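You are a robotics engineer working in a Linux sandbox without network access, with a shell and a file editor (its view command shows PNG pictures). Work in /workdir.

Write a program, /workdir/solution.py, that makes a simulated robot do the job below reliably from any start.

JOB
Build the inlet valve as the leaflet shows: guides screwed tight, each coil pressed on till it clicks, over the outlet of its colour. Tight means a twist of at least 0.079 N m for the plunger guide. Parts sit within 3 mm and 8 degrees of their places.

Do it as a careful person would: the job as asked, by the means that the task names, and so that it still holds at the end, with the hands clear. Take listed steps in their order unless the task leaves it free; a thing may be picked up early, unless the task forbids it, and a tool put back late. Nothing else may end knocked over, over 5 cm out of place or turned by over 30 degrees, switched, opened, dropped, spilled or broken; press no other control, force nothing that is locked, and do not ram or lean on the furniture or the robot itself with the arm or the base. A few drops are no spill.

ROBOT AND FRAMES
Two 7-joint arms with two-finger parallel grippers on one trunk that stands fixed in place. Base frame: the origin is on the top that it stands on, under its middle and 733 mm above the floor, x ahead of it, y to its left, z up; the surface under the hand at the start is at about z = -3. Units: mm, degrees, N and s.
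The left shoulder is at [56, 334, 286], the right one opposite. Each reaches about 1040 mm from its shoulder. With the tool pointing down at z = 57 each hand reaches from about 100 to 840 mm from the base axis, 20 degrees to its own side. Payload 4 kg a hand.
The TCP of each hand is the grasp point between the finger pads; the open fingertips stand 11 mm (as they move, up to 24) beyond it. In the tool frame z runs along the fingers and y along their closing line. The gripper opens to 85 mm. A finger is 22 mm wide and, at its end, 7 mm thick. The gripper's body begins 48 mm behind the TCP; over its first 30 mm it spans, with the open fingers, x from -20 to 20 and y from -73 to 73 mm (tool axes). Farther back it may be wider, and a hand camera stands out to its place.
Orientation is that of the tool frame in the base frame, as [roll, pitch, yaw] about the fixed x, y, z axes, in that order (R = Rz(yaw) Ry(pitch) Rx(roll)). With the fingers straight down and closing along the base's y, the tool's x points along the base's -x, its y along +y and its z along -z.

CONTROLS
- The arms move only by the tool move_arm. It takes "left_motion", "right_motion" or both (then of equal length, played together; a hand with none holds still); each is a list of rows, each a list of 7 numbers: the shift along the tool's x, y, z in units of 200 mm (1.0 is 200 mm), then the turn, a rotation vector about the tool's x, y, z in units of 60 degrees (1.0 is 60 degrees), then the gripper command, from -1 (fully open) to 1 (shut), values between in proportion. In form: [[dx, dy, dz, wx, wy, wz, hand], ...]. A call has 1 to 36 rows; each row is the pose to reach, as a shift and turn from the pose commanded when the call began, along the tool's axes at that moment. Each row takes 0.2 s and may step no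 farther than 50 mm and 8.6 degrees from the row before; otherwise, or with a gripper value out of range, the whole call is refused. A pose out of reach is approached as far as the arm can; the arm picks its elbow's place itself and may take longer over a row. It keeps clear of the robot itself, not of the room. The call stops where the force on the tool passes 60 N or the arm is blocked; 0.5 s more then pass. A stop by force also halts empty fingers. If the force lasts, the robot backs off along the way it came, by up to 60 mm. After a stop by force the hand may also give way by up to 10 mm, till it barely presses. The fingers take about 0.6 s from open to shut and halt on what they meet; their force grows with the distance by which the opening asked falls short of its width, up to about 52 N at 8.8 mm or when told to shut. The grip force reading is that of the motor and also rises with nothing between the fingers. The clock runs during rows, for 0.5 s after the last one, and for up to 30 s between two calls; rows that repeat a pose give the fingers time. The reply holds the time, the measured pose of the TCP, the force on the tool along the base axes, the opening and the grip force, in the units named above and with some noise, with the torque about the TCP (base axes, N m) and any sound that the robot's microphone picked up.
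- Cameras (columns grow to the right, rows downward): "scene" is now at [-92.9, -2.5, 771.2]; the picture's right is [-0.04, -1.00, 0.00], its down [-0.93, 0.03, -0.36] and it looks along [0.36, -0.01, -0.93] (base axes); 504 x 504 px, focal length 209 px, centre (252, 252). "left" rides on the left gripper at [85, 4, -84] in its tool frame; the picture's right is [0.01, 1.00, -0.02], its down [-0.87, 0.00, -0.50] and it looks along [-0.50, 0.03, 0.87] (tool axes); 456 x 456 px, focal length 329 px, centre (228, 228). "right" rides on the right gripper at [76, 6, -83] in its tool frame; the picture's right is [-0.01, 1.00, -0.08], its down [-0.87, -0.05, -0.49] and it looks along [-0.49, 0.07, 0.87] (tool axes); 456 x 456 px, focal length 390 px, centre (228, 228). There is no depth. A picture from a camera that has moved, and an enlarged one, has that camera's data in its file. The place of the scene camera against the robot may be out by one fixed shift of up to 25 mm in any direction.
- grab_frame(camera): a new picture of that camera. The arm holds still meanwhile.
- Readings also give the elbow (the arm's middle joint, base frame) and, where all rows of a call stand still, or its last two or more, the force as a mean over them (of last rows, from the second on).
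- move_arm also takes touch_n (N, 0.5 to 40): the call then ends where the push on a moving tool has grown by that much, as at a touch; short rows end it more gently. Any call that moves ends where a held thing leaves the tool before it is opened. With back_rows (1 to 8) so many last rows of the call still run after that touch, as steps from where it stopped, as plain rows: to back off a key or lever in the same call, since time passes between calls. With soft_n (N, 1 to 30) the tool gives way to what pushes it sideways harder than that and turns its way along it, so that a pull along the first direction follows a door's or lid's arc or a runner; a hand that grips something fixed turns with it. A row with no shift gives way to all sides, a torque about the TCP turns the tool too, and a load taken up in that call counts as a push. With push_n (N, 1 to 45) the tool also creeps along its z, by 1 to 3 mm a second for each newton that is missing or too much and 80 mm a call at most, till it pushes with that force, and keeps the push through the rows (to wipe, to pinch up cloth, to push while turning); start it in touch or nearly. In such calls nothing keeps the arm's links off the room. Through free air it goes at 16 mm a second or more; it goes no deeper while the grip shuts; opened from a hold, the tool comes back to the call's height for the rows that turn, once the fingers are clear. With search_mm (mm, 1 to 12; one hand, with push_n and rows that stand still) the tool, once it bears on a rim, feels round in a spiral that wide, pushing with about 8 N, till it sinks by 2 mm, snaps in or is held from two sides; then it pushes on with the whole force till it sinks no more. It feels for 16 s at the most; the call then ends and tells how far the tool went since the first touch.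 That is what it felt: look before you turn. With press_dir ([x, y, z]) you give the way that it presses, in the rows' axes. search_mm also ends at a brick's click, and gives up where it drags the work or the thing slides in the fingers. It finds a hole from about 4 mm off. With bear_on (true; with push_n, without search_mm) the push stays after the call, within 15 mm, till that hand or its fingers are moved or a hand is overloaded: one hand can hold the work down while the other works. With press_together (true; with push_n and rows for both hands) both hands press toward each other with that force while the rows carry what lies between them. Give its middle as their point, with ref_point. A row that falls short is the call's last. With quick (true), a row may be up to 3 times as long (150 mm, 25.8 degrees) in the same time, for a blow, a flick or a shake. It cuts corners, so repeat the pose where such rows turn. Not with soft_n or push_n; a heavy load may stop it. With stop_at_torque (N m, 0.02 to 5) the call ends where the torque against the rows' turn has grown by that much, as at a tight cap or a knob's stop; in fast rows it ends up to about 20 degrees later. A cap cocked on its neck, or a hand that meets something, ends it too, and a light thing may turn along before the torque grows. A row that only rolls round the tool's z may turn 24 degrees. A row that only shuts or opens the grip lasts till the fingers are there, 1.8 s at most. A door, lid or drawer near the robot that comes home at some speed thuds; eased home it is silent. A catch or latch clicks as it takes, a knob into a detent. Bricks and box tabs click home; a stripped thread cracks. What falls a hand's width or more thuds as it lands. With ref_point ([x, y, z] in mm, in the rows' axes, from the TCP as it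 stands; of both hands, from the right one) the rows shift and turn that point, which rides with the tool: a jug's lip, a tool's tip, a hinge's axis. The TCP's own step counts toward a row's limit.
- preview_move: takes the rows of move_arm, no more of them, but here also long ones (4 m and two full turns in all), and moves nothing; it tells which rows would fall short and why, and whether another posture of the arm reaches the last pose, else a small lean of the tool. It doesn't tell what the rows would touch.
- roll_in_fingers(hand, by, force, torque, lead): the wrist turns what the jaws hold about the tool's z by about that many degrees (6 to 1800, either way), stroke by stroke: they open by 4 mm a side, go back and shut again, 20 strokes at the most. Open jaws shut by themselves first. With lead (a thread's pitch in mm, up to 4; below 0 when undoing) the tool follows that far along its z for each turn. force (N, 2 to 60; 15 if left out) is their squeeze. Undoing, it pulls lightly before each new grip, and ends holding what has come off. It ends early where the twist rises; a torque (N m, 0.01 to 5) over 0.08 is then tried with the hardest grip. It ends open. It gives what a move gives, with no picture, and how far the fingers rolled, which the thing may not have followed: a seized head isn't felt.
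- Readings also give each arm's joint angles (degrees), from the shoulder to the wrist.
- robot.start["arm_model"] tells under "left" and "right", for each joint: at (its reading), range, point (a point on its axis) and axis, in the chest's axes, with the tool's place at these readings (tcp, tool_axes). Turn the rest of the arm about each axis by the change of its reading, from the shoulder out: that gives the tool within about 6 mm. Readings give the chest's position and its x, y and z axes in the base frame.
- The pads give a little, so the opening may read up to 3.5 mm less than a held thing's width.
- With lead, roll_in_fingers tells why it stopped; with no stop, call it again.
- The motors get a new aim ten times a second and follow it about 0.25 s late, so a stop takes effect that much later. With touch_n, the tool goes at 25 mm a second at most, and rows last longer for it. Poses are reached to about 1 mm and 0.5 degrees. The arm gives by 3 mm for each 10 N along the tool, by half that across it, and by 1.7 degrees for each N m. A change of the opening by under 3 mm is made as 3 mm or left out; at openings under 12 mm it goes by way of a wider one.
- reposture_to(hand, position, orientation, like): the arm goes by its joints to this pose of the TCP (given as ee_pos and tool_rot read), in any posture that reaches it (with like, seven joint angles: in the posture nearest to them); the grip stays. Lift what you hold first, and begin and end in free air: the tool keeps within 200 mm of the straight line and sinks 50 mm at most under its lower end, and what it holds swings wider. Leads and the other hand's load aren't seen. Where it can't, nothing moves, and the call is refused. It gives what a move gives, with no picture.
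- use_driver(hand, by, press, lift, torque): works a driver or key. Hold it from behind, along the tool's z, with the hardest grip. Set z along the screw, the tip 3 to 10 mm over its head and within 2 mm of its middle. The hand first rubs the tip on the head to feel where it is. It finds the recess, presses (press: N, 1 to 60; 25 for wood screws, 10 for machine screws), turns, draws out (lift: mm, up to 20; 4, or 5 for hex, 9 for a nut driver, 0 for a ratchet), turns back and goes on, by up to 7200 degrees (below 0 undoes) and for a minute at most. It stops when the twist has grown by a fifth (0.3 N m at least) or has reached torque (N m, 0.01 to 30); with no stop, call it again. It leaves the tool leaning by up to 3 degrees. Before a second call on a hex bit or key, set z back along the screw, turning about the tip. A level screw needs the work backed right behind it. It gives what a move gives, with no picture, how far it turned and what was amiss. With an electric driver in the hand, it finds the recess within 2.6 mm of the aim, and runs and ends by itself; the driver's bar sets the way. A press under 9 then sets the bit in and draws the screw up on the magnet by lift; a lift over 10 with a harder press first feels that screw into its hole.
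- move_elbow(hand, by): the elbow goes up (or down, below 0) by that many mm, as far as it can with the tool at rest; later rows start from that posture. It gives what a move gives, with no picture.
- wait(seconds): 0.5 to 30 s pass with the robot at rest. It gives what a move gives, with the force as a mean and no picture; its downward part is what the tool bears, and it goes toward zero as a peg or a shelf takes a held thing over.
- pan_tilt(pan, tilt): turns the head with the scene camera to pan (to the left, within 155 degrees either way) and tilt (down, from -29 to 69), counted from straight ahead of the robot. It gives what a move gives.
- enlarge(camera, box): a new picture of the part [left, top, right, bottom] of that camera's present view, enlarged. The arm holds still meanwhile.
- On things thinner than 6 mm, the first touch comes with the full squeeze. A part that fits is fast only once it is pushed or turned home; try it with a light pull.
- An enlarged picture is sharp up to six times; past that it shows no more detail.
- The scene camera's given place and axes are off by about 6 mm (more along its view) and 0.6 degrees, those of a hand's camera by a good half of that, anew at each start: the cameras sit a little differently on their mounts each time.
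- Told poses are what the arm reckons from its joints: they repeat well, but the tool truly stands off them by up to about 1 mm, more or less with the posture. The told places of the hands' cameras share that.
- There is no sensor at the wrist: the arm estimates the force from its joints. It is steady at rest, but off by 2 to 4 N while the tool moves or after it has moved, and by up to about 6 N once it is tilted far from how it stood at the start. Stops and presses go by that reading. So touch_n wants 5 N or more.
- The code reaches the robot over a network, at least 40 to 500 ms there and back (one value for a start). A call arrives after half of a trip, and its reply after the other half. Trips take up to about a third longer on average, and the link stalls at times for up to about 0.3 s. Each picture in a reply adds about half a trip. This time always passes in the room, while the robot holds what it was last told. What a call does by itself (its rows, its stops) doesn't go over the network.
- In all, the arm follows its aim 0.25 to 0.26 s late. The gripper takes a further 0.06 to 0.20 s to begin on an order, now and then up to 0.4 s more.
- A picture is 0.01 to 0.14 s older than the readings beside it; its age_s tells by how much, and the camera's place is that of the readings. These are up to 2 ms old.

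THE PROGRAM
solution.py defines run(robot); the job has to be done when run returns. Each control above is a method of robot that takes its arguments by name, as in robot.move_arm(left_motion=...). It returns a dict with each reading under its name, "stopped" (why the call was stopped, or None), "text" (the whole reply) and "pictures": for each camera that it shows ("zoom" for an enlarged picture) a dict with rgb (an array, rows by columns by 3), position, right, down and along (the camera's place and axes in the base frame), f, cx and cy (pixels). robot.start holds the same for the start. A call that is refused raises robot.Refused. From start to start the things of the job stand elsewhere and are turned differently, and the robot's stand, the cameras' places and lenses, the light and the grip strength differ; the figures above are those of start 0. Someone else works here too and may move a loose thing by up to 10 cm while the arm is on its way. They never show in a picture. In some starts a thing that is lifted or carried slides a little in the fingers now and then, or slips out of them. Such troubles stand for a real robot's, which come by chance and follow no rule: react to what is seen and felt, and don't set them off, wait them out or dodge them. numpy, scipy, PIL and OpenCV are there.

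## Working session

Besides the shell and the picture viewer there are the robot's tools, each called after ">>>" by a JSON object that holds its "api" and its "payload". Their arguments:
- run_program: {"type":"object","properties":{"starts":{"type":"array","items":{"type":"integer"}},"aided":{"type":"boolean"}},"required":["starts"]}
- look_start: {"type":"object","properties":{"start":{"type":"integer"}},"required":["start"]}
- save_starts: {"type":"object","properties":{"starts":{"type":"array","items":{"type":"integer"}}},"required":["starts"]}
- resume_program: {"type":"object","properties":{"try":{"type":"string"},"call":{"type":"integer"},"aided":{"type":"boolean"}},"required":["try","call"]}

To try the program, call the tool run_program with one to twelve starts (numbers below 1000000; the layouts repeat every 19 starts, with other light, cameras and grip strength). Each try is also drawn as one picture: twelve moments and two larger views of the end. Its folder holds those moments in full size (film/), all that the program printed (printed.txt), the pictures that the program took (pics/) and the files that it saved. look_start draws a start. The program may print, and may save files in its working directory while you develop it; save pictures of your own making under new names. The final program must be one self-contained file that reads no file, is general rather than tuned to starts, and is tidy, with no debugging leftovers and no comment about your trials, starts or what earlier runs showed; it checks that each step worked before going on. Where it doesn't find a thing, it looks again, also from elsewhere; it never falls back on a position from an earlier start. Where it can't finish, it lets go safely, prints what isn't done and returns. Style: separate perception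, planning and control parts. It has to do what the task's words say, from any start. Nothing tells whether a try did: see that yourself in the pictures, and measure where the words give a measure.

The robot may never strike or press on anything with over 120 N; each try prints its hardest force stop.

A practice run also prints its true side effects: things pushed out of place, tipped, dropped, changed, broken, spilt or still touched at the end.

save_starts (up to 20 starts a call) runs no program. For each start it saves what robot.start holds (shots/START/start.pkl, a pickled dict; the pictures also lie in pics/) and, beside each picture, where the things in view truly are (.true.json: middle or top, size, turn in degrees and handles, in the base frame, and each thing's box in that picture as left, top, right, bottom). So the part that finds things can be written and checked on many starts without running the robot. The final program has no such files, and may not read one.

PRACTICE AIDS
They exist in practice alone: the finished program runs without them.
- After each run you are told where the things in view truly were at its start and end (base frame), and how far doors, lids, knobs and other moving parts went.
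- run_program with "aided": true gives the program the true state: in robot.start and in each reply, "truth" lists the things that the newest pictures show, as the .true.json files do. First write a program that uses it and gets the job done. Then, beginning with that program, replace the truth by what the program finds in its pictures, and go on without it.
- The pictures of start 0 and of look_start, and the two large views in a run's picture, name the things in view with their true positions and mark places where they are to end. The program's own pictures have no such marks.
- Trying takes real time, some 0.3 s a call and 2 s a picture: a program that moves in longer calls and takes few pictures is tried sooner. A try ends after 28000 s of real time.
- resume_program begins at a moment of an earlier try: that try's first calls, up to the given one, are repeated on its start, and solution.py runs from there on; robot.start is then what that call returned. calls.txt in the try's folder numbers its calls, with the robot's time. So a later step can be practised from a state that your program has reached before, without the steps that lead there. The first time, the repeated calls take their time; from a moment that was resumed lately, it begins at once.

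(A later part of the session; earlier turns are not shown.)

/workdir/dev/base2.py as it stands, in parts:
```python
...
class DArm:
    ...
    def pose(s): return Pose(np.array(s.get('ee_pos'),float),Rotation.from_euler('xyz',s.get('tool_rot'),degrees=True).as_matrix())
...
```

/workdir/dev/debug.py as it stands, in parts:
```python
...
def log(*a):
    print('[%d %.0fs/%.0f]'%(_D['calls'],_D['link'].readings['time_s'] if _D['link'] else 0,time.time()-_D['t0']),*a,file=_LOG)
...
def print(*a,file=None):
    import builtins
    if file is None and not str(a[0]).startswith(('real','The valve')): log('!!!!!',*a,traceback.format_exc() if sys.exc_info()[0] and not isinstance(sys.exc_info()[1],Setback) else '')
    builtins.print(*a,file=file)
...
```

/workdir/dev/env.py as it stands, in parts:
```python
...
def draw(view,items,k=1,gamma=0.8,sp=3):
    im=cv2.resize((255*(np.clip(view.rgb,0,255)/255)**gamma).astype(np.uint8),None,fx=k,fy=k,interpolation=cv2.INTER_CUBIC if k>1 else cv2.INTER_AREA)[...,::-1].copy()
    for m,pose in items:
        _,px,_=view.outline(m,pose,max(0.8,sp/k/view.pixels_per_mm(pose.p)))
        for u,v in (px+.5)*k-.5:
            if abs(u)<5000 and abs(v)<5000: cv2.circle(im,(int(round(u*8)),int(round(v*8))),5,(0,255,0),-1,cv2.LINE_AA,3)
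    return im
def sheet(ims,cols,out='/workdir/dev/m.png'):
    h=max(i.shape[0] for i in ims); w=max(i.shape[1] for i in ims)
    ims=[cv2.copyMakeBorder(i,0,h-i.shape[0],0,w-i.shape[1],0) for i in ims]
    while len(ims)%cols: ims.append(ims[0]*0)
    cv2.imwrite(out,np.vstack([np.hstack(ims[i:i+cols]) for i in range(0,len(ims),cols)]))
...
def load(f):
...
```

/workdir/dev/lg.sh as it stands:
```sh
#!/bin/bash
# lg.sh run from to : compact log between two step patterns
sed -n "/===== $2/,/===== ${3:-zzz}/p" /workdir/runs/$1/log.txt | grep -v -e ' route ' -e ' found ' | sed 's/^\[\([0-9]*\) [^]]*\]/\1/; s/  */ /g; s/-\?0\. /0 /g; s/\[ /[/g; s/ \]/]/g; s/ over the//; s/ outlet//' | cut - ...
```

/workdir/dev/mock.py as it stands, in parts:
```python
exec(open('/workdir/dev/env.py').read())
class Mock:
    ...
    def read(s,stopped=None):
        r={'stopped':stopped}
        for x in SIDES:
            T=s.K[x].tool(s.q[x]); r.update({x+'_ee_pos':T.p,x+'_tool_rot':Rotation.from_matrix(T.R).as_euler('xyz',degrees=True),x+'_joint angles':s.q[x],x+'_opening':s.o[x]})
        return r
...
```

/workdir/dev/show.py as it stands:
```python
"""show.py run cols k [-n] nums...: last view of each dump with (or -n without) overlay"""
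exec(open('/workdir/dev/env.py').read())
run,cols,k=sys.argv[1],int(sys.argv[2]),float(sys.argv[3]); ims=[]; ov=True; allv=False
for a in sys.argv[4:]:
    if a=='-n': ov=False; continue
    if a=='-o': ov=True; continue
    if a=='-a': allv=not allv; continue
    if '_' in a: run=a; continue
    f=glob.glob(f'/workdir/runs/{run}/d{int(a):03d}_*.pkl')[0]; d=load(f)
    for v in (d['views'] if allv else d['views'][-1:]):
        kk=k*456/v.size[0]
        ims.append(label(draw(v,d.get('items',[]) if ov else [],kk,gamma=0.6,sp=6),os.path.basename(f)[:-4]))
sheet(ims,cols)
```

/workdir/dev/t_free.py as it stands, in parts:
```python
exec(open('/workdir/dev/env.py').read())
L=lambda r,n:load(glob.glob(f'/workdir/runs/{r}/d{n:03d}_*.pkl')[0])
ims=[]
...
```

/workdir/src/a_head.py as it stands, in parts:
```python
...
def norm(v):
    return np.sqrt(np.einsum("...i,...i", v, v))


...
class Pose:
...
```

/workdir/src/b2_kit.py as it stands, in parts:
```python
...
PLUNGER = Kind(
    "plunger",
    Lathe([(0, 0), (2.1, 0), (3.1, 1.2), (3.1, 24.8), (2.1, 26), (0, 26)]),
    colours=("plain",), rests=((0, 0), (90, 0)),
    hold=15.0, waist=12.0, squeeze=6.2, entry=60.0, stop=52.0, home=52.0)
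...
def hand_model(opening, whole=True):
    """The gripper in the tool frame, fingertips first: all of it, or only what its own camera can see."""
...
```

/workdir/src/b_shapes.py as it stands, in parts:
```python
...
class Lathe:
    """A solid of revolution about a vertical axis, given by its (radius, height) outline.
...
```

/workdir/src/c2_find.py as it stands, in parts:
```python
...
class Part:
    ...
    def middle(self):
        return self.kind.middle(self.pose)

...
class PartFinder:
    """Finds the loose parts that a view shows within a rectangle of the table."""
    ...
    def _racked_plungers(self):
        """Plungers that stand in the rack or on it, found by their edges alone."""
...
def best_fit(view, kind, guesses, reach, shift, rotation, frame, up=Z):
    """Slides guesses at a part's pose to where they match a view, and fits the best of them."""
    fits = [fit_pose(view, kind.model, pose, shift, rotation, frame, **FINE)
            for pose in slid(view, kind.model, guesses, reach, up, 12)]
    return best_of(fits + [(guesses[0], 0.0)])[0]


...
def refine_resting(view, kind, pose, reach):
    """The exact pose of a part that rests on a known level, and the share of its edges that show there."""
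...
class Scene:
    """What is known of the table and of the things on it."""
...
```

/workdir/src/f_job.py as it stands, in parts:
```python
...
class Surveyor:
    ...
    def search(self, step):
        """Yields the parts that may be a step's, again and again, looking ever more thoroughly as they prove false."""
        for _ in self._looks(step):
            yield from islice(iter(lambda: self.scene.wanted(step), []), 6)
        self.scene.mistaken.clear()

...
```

```bash
cd /workdir; W=200 bash dev/lg.sh 036_start19 "coil over the red" "sieve" | grep -v " rest \| last \| took \| held \| place" | head -24; grep "^\[461" runs/036_start19/log.txt | cut -c200-400; W=170 bash dev/lg.sh 036_start17 "coil over the red" "coil over the b" | head -24;  grep " found " runs/036_start17/log.txt | grep "cr" | cut -c1-400 | sed 's/.*\(cr[^ ]*\).*\(d[0-9]*_find\)/\1 \2/'; python3 dev/show.py 036_start17 4 0.8 082 083 087 036_start19 042 -a 043 -a 044 036_start12 072
```

```text
431 ===== coil red
431 go left [207. -184. 30.] tilt 0 yaw 75 cost 0.0/1.1 open 44.8 q [74 39 0 82 0 59 31]
442 go left [206. -184. 30.] tilt 1 yaw 71 cost 0.0/0.0 open 44.8 q [75 40 0 80 1 61 34]
452 go left [384. 41. 92.] tilt 0 yaw -2 cost 0.0/0.7 open 38.8 q [41 25 0 100 0 54 141]
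460 move_arm l [383.1, 41.1, 117.0] F [-0.2, 0.6, -0.8] o 29.9 touch []
462 let go o 29.9 at [-0.49 52.48 61.29]
465 seat coil 0.60 d [0.1 0.1 -0.1] rot [-0.2 -1.2 0.3] ERR [0.6 -0.6 -0.2] tilt 0/1 d082_seat
465 examined coil red 60.94358503396809
465 ===== coil blue
465 go left [272. -92. 41.] tilt 8 yaw 45 cost 0.0/0.5 open 44.8 q [69 34 -1 91 9 59 60]
470 go left [276. -87. 30.] tilt 1 yaw 37 cost 0.0/0.1 open 44.8 q [63 32 0 96 1 53 80]
480 go left [383. -12. 92.] tilt 0 yaw -2 cost 0.0/2.0 open 38.8 q [46 29 0 93 0 57 135]
488 move_arm l [382.5, -11.3, 91.6] F [-1.6, 0.5, -1.3] o 29.9 touch {'heard': 'snap'} []
488 let go o 29.9 at [0.14 0.19 60.98]
491 seat coil 0.64 d [-0.1 -0.1 -0.1] rot [-0.3 -1.3 -0.3] ERR [-0.2 -0.8 -0.2] tilt 0/1 d087_seat
491 examined coil blue 60.94182087608604
491 ===== coil green
491 go left [503. -16. 41.] tilt 8 yaw 0 cost 0.0/0.1 open 44.8 q [41 37 -1 85 8 52 134]
496 go left [506. -16. 30.] tilt 1 yaw 3 cost 0.0/0.1 open 44.8 q [38 42 0 76 0 61 139]
506 go left [382. -63. 92.] tilt 0 yaw -2 cost 0.0/2.0 open 38.8 q [50 34 0 85 0 62 132]
514 move_arm l [381.4, -63.6, 93.2] F [-1.6, 3.7, 0.6] o 29.9 touch []
514 let go o 29.9 at [0.28 -52.03 62.08]
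516 go left [382. -64. 113.] tilt 0 yaw -2 cost 0.0/1.2 open 17.5 q [51 33 0 85 0 62 131]
521 move_arm l [381.5, -63.4, 108.4] F [-1.0, 1.3, 0.8] o 18.0 touch {'heard': 'snap'} []
nded pose is now the measured one {'the left tool went since the first touch': [-0.3, -0.1, -0.8], 'heard': 'snap'} []
447 ===== coil red
447 go right [167. -338. 27.] tilt 45 yaw 135 cost 10.7/12.3 open 44.8 q [-33 39 3 119 -9 68 -2]
452 rest coil 0.52 d [-5. 4.9 0] rot [-0.4 1.6 -4.] ERR [1.6 -4.3 1.4] tilt 0/171 d082_rest
452 go left [179. -331. 93.] tilt 15 yaw -180 cost 0.6/1.8 open 85.0 q [73 66 0 37 -14 82 -71]
462 rest coil 0.18 d [-4.3 5.5 0] rot [5.4 -8.3 67.] ERR [2.3 -3.7 1.4] tilt 0/171 d083_rest
462 free coil 0.56 d [-4.6 3.7 -3.9] rot [54.6 167. 10.5] ERR [-2.4 0 -2.5] tilt 0/3 d084_free
462 go left [190 -307. 86.] tilt 30 yaw -140 cost 1.2/1.4 open 85.0 q [65 53 0 73 -38 52 -82]
465 rest coil 0.24 d [0.7 6.7 0] rot [-0.5 -0.3 0.6] ERR [7.3 -2.5 1.4] tilt 0/173 d085_rest
465 free coil 0.54 d [-9.6 1.9 -3.1] rot [137.2 108.3 -1.6] ERR [-2.3 -0.6 -1.7] tilt 0/3 d086_free
465 go right [166. -338. 25.] tilt 48 yaw 136 cost 10.7/11.9 open 44.8 q [-32 42 3 116 -9 70 -2]
474 last coil 0.50 d [-2.1 1.5 -0.1] rot [-1. -1.3 1.3] ERR [-4.5 1.5 -2.6] tilt 0/1 d087_last
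477 took right coil o 30.0 gf 70.1 grip [9.82 -0.58 5.6]
479 go right [450 -149. 27.] tilt 45 yaw 90 cost 0.0/0.4 open 38.8 q [-3 35 3 116 -61 56 -36]
483 move_arm r [450.3, -148.1, 26.6] F [1.8, -1.5, 0.6] o 30.0 touch []
483 let go o 30.0 at [188.92 -188.17 -0.98]
485 go right [450 -140 32.] tilt 15 yaw 90 cost 2.1/2.5 open 44.8 q [17 26 7 111 -26 44 -81]
490 rest coil 0.70 d [0 0 0.] rot [0.2 -0.2 -0.3] ERR [1.2 -0.9 -0.7] tilt 0/0 d089_rest
490 go right [449. -144. 33.] tilt 0 yaw 90 cost 0.8/0.9 open 44.8 q [25 27 0 104 0 49 -116]
495 last coil 0.69 d [-0.6 0 0] rot [-0.1 -0.3 0] ERR [0.5 -0.9 -0.7] tilt 0/1 d090_last
498 took right coil o 30.0 gf 71.2 grip [-3.6 -0.4 9.84]
500 go right [270 108. 94.] tilt 0 yaw 179 cost 0.0/0.3 open 38.8 q [64 31 0 90 0 59 -66]
504 held coil 0.63 d [1. 0.5 0] rot [0 -0.3 0] ERR [-0.8 0.5 0.4] tilt 0/0 d091_held
505 place [-0.06 0.06 0]
508 move_arm r [269.9, 109.6, 95.8] F [-0.1, -1.7, 1.0] o 30.0 touch []
cr(157,-328)1.00 d015_find
cr/172(164,-337)0.65 d081_find
cr(449,-140)0.98 d088_find
```

View /workdir/dev/m.png

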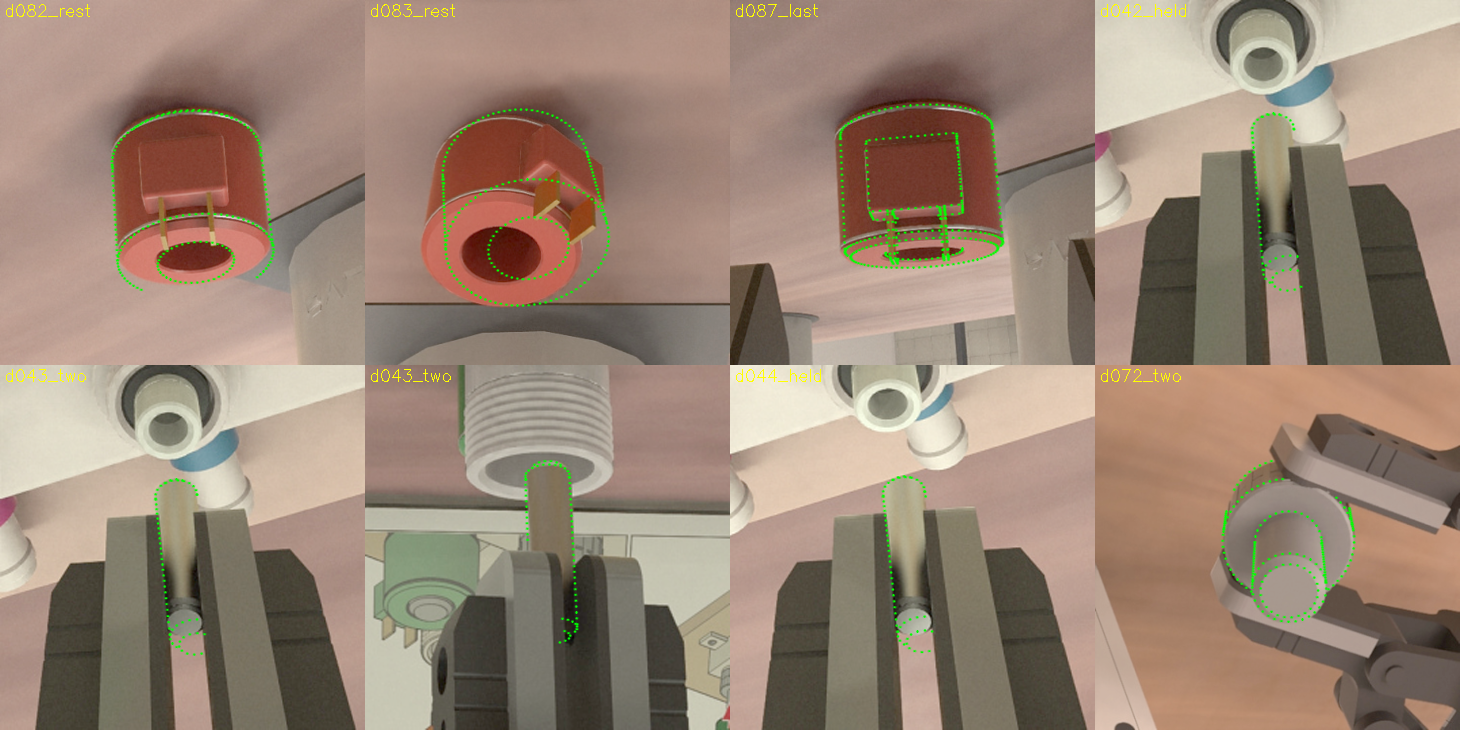

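```bash
cd /workdir; cat > dev/t_hp.py <<'EOF'
exec(open('/workdir/dev/env.py').read())
import re
D=[]
for f in sorted(glob.glob('/workdir/runs/03[256]_*/log.txt')):
    prev=''
    for l in open(f):
        m=re.search(r'\] held plun ([\d.]+) .* (d\d+_held)',l)
        if m and 'took' in prev: D.append((f[14:-8]+' '+m[2][1:4],load(os.path.dirname(f)+'/'+m[2]+'.pkl')))
        if m or 'took' in l: prev=l
print(len(D))
V={'cur':Lathe([(0, 0), (2.1, 0), (3.1, 1.2), (3.1, 24.8), (2.1, 26), (0, 26)]),
   '24':Lathe([(0, 0), (2.1, 0), (3.1, 1.2), (3.1, 24.8), (2.1, 26), (0, 26)],rims=(2,4)),
   '124':Lathe([(0, 0), (2.1, 0), (3.1, 1.2), (3.1, 24.8), (2.1, 26), (0, 26)],rims=(1,2,4)),
   '24b':Lathe([(0, 0), (2.0, 0), (3.0, 1.0), (3.0, 25), (2.0, 26), (0, 26)],rims=(2,4))}
for name in sys.argv[1:]:
    k=replace(PLUNGER,body=V[name]); out=[]
    for n,d in D:
        p,s=best_fit(d['views'][0],k,[d['guess']],1.5,(0.6,0.4,0.),(0.2,0.7,1),d['tool'].R,-d['tool'].axis)
        T=min((np.array(t['centre']) for t in d['truth'] if t['name']=='steel plunger'),key=lambda c:norm(c-p.p),default=k.middle(p))
        out.append([s,*(d['tool'].R.T@(k.middle(p)-T))])
    o=np.array(out); print(name,np.percentile(o[:,0],[0,5,10,25,50,90]),'rms',np.sqrt((o[:,1:]**2).mean(0)),[D[i][0] for i in np.argsort(o[:,0])[:4]],flush=True)
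EOF
(python3 dev/t_hp.py cur 24 > /tmp/h1 2>&1 &  python3 dev/t_hp.py 124 24b > /tmp/h2 2>&1; wait); cat /tmp/h1 /tmp/h2
```

```text
54
cur [0.25 0.42 0.44 0.54 0.6  0.68] rms [0.55 0.44 0.49] ['036_start19 042', '036_start16 043', '036_start17 034', '032_start7 034']
24 [0.34 0.46 0.52 0.62 0.69 0.81] rms [0.54 0.44 0.49] ['036_start19 042', '036_start16 043', '036_start17 034', '035_start13 052']
54
124 [0.34 0.46 0.52 0.62 0.69 0.81] rms [0.54 0.44 0.49] ['036_start19 042', '036_start16 043', '036_start17 034', '035_start13 052']
24b [0.36 0.43 0.48 0.57 0.63 0.74] rms [0.53 0.42 0.49] ['036_start17 034', '036_start19 042', '036_start16 043', '032_start4 034']
```

```bash
cd /workdir; cat > /tmp/v.py <<'EOF'
exec(open('/workdir/dev/env.py').read())
k=replace(PLUNGER,body=Lathe([(0, 0), (2.1, 0), (3.1, 1.2), (3.1, 24.8), (2.1, 26), (0, 26)],rims=(1,2,4))); ims=[]
for r,n in (('036_start19',42),('036_start16',43),('036_start17',34),('035_start13',52)):
    d=load(glob.glob(f'/workdir/runs/{r}/d{n:03d}_*.pkl')[0]); v=d['views'][0]
    p,s=best_fit(v,k,[d['guess']],1.5,(0.6,0.4,0.),(0.2,0.7,1),d['tool'].R,-d['tool'].axis)
    im=draw(v,[(k.model,p)],3,0.6,8); h,w=im.shape[:2]; ims.append(im[h//6:-h//6,w//3:-w//3])
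sheet(ims,4)
EOF
python3 /tmp/v.py
```

```text
(no output)
```

View /workdir/dev/m.png

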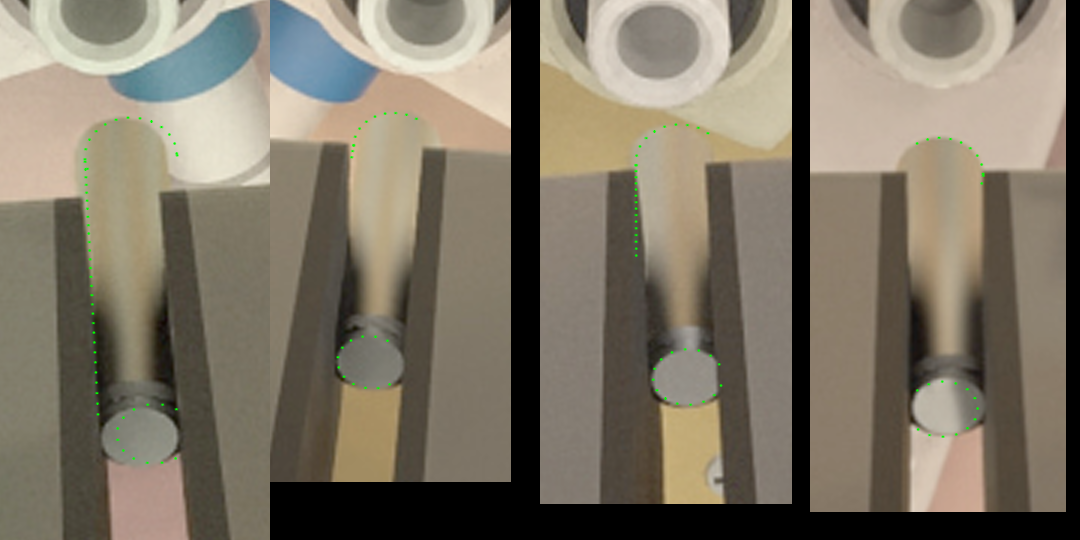

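```bash
cd /workdir; python3 - <<'EOF'
s=open('dev/t_hp.py').read()
a=s.index("V={"); b=s.index("for name in")
s=s[:a]+s[b:]
s=s.replace("k=replace(PLUNGER,body=V[name]); out=[]","r,rx,sh=map(float,name.split(',')); k=replace(PLUNGER,body=Lathe([(0, 0), (r, 0), (3.1, 1.2), (3.1, 24.8), (r, 26), (0, 26)],rims=(1,2,4))); out=[]")
s=s.replace("(0.2,0.7,1)","(rx,0.7,1)").replace("        p,s=best_fit","        v=d['views'][0]; v.cover[0]=(hand_model(sh,False),v.cover[0][1])\n        p,s=best_fit")
open('dev/t_hp.py','w').write(s)
EOF
grep -h "took .* plunger" runs/036_*/log.txt | awk '{print $7}' | tr '\n' ' '; (python3 dev/t_hp.py 2.1,0.2,2 2.3,0.2,4 2.3,0.2,2 2.3,0.2,3 > /tmp/h1 2>&1 &  python3 dev/t_hp.py 2.3,0.7,3 2.45,0.7,3 2.3,1.5,3 2.2,0.7,3 > /tmp/h2 2>&1; wait); cat /tmp/h1 /tmp/h2
```

```text
6.0 6.0 6.0 5.9 6.4 6.4 6.3 6.0 6.0 6.0 6.4 6.4 6.1 6.1 6.1 6.1 6.5 6.1 54
2.1,0.2,2 [0.09 0.46 0.5  0.62 0.68 0.82] rms [0.59 0.47 0.49] ['036_start17 055', '032_start2 054', '035_start14 045', '032_start7 041']
2.3,0.2,4 [0.49 0.52 0.54 0.61 0.7  0.77] rms [0.55 0.43 0.49] ['032_start8 057', '032_start6 054', '035_start12 053', '036_start17 034']
2.3,0.2,2 [0.45 0.52 0.57 0.63 0.71 0.81] rms [0.54 0.45 0.49] ['032_start2 054', '036_start16 043', '035_start13 105', '032_start5 034']
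2.3,0.2,3 [0.31 0.52 0.55 0.62 0.68 0.76] rms [0.54 0.44 0.49] ['032_start2 054', '036_start17 034', '032_start4 034', '032_start8 057']
54
2.3,0.7,3 [0.29 0.52 0.53 0.64 0.7  0.77] rms [0.54 0.44 0.49] ['032_start2 054', '036_start17 034', '032_start4 034', '032_start7 041']
2.45,0.7,3 [0.44 0.48 0.52 0.6  0.66 0.72] rms [0.53 0.45 0.49] ['032_start2 039', '032_start2 054', '035_start15 035', '032_start5 034']
2.3,1.5,3 [0.29 0.53 0.56 0.64 0.7  0.8 ] rms [0.54 0.44 0.49] ['032_start2 054', '036_start16 043', '032_start8 057', '032_start7 041']
2.2,0.7,3 [0.37 0.5  0.53 0.61 0.7  0.82] rms [0.54 0.42 0.49] ['032_start2 054', '036_start16 043', '032_start8 041', '036_start17 034']
```

```bash
cd /workdir; cat > dev/t_rp.py <<'EOF'
exec(open('/workdir/dev/env.py').read())
import re
if sys.argv[1]=='new': PLUNGER=replace(PLUNGER,body=Lathe([(0, 0), (2.3, 0), (3.1, 1.2), (3.1, 24.8), (2.3, 26), (0, 26)],rims=(1,2,4)))
o={}
for f in sorted(glob.glob('/workdir/runs/03[56]_*/log.txt')):
    txt=open(f).read(); true=[]
    for m in re.finditer(r'\] (rest|seat) plun ([\d.]+) .* (d\d+_\w+)',txt):
        d=load(os.path.dirname(f)+'/'+m[3]+'.pkl'); p,s=refine_resting(d['views'][0],PLUNGER,d['guess'],5 if m[1]=='rest' else 2)
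        o.setdefault(m[1]+str(float(m[2])>.45),[]).append(s)
        if m[1]=='rest' and float(m[2])>.45: true.append(p.p)
    for i,m in enumerate(re.finditer(r'found p\(.* (d\d+_find)',txt)):
        d=load(os.path.dirname(f)+'/'+m[1]+'.pkl'); V,L,K=[Pose(*a) for a in d['fix']]; S=Scene(V,L); S.rack=K
        F=PartFinder.__new__(PartFinder); F.view,F.scene=d['views'][0],S; n=0
        for p in F._racked_plungers():
            ok=min(norm(p.pose.p-t) for t in true)<4; n+=ok
            o.setdefault(('scene' if F.view.size[0]>500 else 'hand')+str(ok),[]).append(p.score-.4)
for k,v in sorted(o.items()): print(sys.argv[1],k,len(v),np.percentile(v,[0,10,25,50,90,100]))
EOF
(python3 dev/t_rp.py old > /tmp/h1 2>&1 &  python3 dev/t_rp.py new > /tmp/h2 2>&1; wait); cat /tmp/h1 /tmp/h2
```

```text
old handFalse 95 [0.25 0.26 0.28 0.31 0.37 0.63]
old handTrue 111 [0.25 0.3  0.35 0.44 0.54 0.68]
old restFalse 25 [0.08 0.11 0.15 0.2  0.32 0.34]
old restTrue 35 [0.57 0.69 0.72 0.76 0.83 0.86]
old sceneFalse 29 [0.26 0.27 0.29 0.3  0.33 0.38]
old sceneTrue 41 [0.28 0.31 0.36 0.42 0.49 0.52]
old seatTrue 53 [0.57 0.61 0.63 0.66 0.73 0.76]
new handFalse 46 [0.25 0.26 0.27 0.31 0.45 0.71]
new handTrue 110 [0.25 0.31 0.35 0.4  0.6  0.78]
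new restFalse 25 [0.08 0.1  0.16 0.2  0.24 0.27]
new restTrue 35 [0.43 0.47 0.5  0.58 0.77 0.85]
new sceneFalse 8 [0.25 0.25 0.26 0.28 0.32 0.35]
new sceneTrue 41 [0.26 0.28 0.34 0.39 0.47 0.57]
new seatTrue 53 [0.33 0.48 0.52 0.55 0.69 0.74]
```

```bash
cd /workdir; python3 - <<'EOF'
s=open('dev/t_rp.py').read()
a=s.index("if sys.argv[1]=='new'"); b=s.index("o={}")
s=s[:a]+"r,rims=eval(sys.argv[1]); PLUNGER=replace(PLUNGER,body=Lathe([(0, 0), (r, 0), (3.1, 1.2), (3.1, 24.8), (r, 26), (0, 26)],rims=rims))\n"+s[b:]
open('dev/t_rp.py','w').write(s)
EOF
(python3 dev/t_rp.py "2.1,(1,2,4)" > /tmp/h1 2>&1 &  python3 dev/t_rp.py "2.3,None" > /tmp/h2 2>&1; wait); cat /tmp/h1 /tmp/h2
```

```text
2.1,(1,2,4) handFalse 44 [0.25 0.25 0.28 0.31 0.43 0.67]
2.1,(1,2,4) handTrue 107 [0.26 0.3  0.34 0.38 0.6  0.77]
2.1,(1,2,4) restFalse 25 [0.07 0.1  0.14 0.2  0.24 0.26]
2.1,(1,2,4) restTrue 35 [0.45 0.6  0.64 0.69 0.79 0.86]
2.1,(1,2,4) sceneFalse 8 [0.26 0.26 0.27 0.28 0.32 0.36]
2.1,(1,2,4) sceneTrue 41 [0.27 0.31 0.34 0.37 0.44 0.47]
2.1,(1,2,4) seatTrue 53 [0.26 0.38 0.52 0.6  0.73 0.75]
2.3,None handFalse 101 [0.25 0.26 0.28 0.32 0.38 0.7 ]
2.3,None handTrue 114 [0.25 0.3  0.35 0.44 0.56 0.65]
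2.3,None restFalse 25 [0.08 0.12 0.16 0.22 0.33 0.35]
2.3,None restTrue 35 [0.59 0.68 0.71 0.74 0.83 0.86]
2.3,None sceneFalse 30 [0.25 0.28 0.3  0.31 0.35 0.39]
2.3,None sceneTrue 41 [0.25 0.32 0.35 0.4  0.48 0.51]
2.3,None seatTrue 53 [0.59 0.61 0.63 0.66 0.73 0.77]
```

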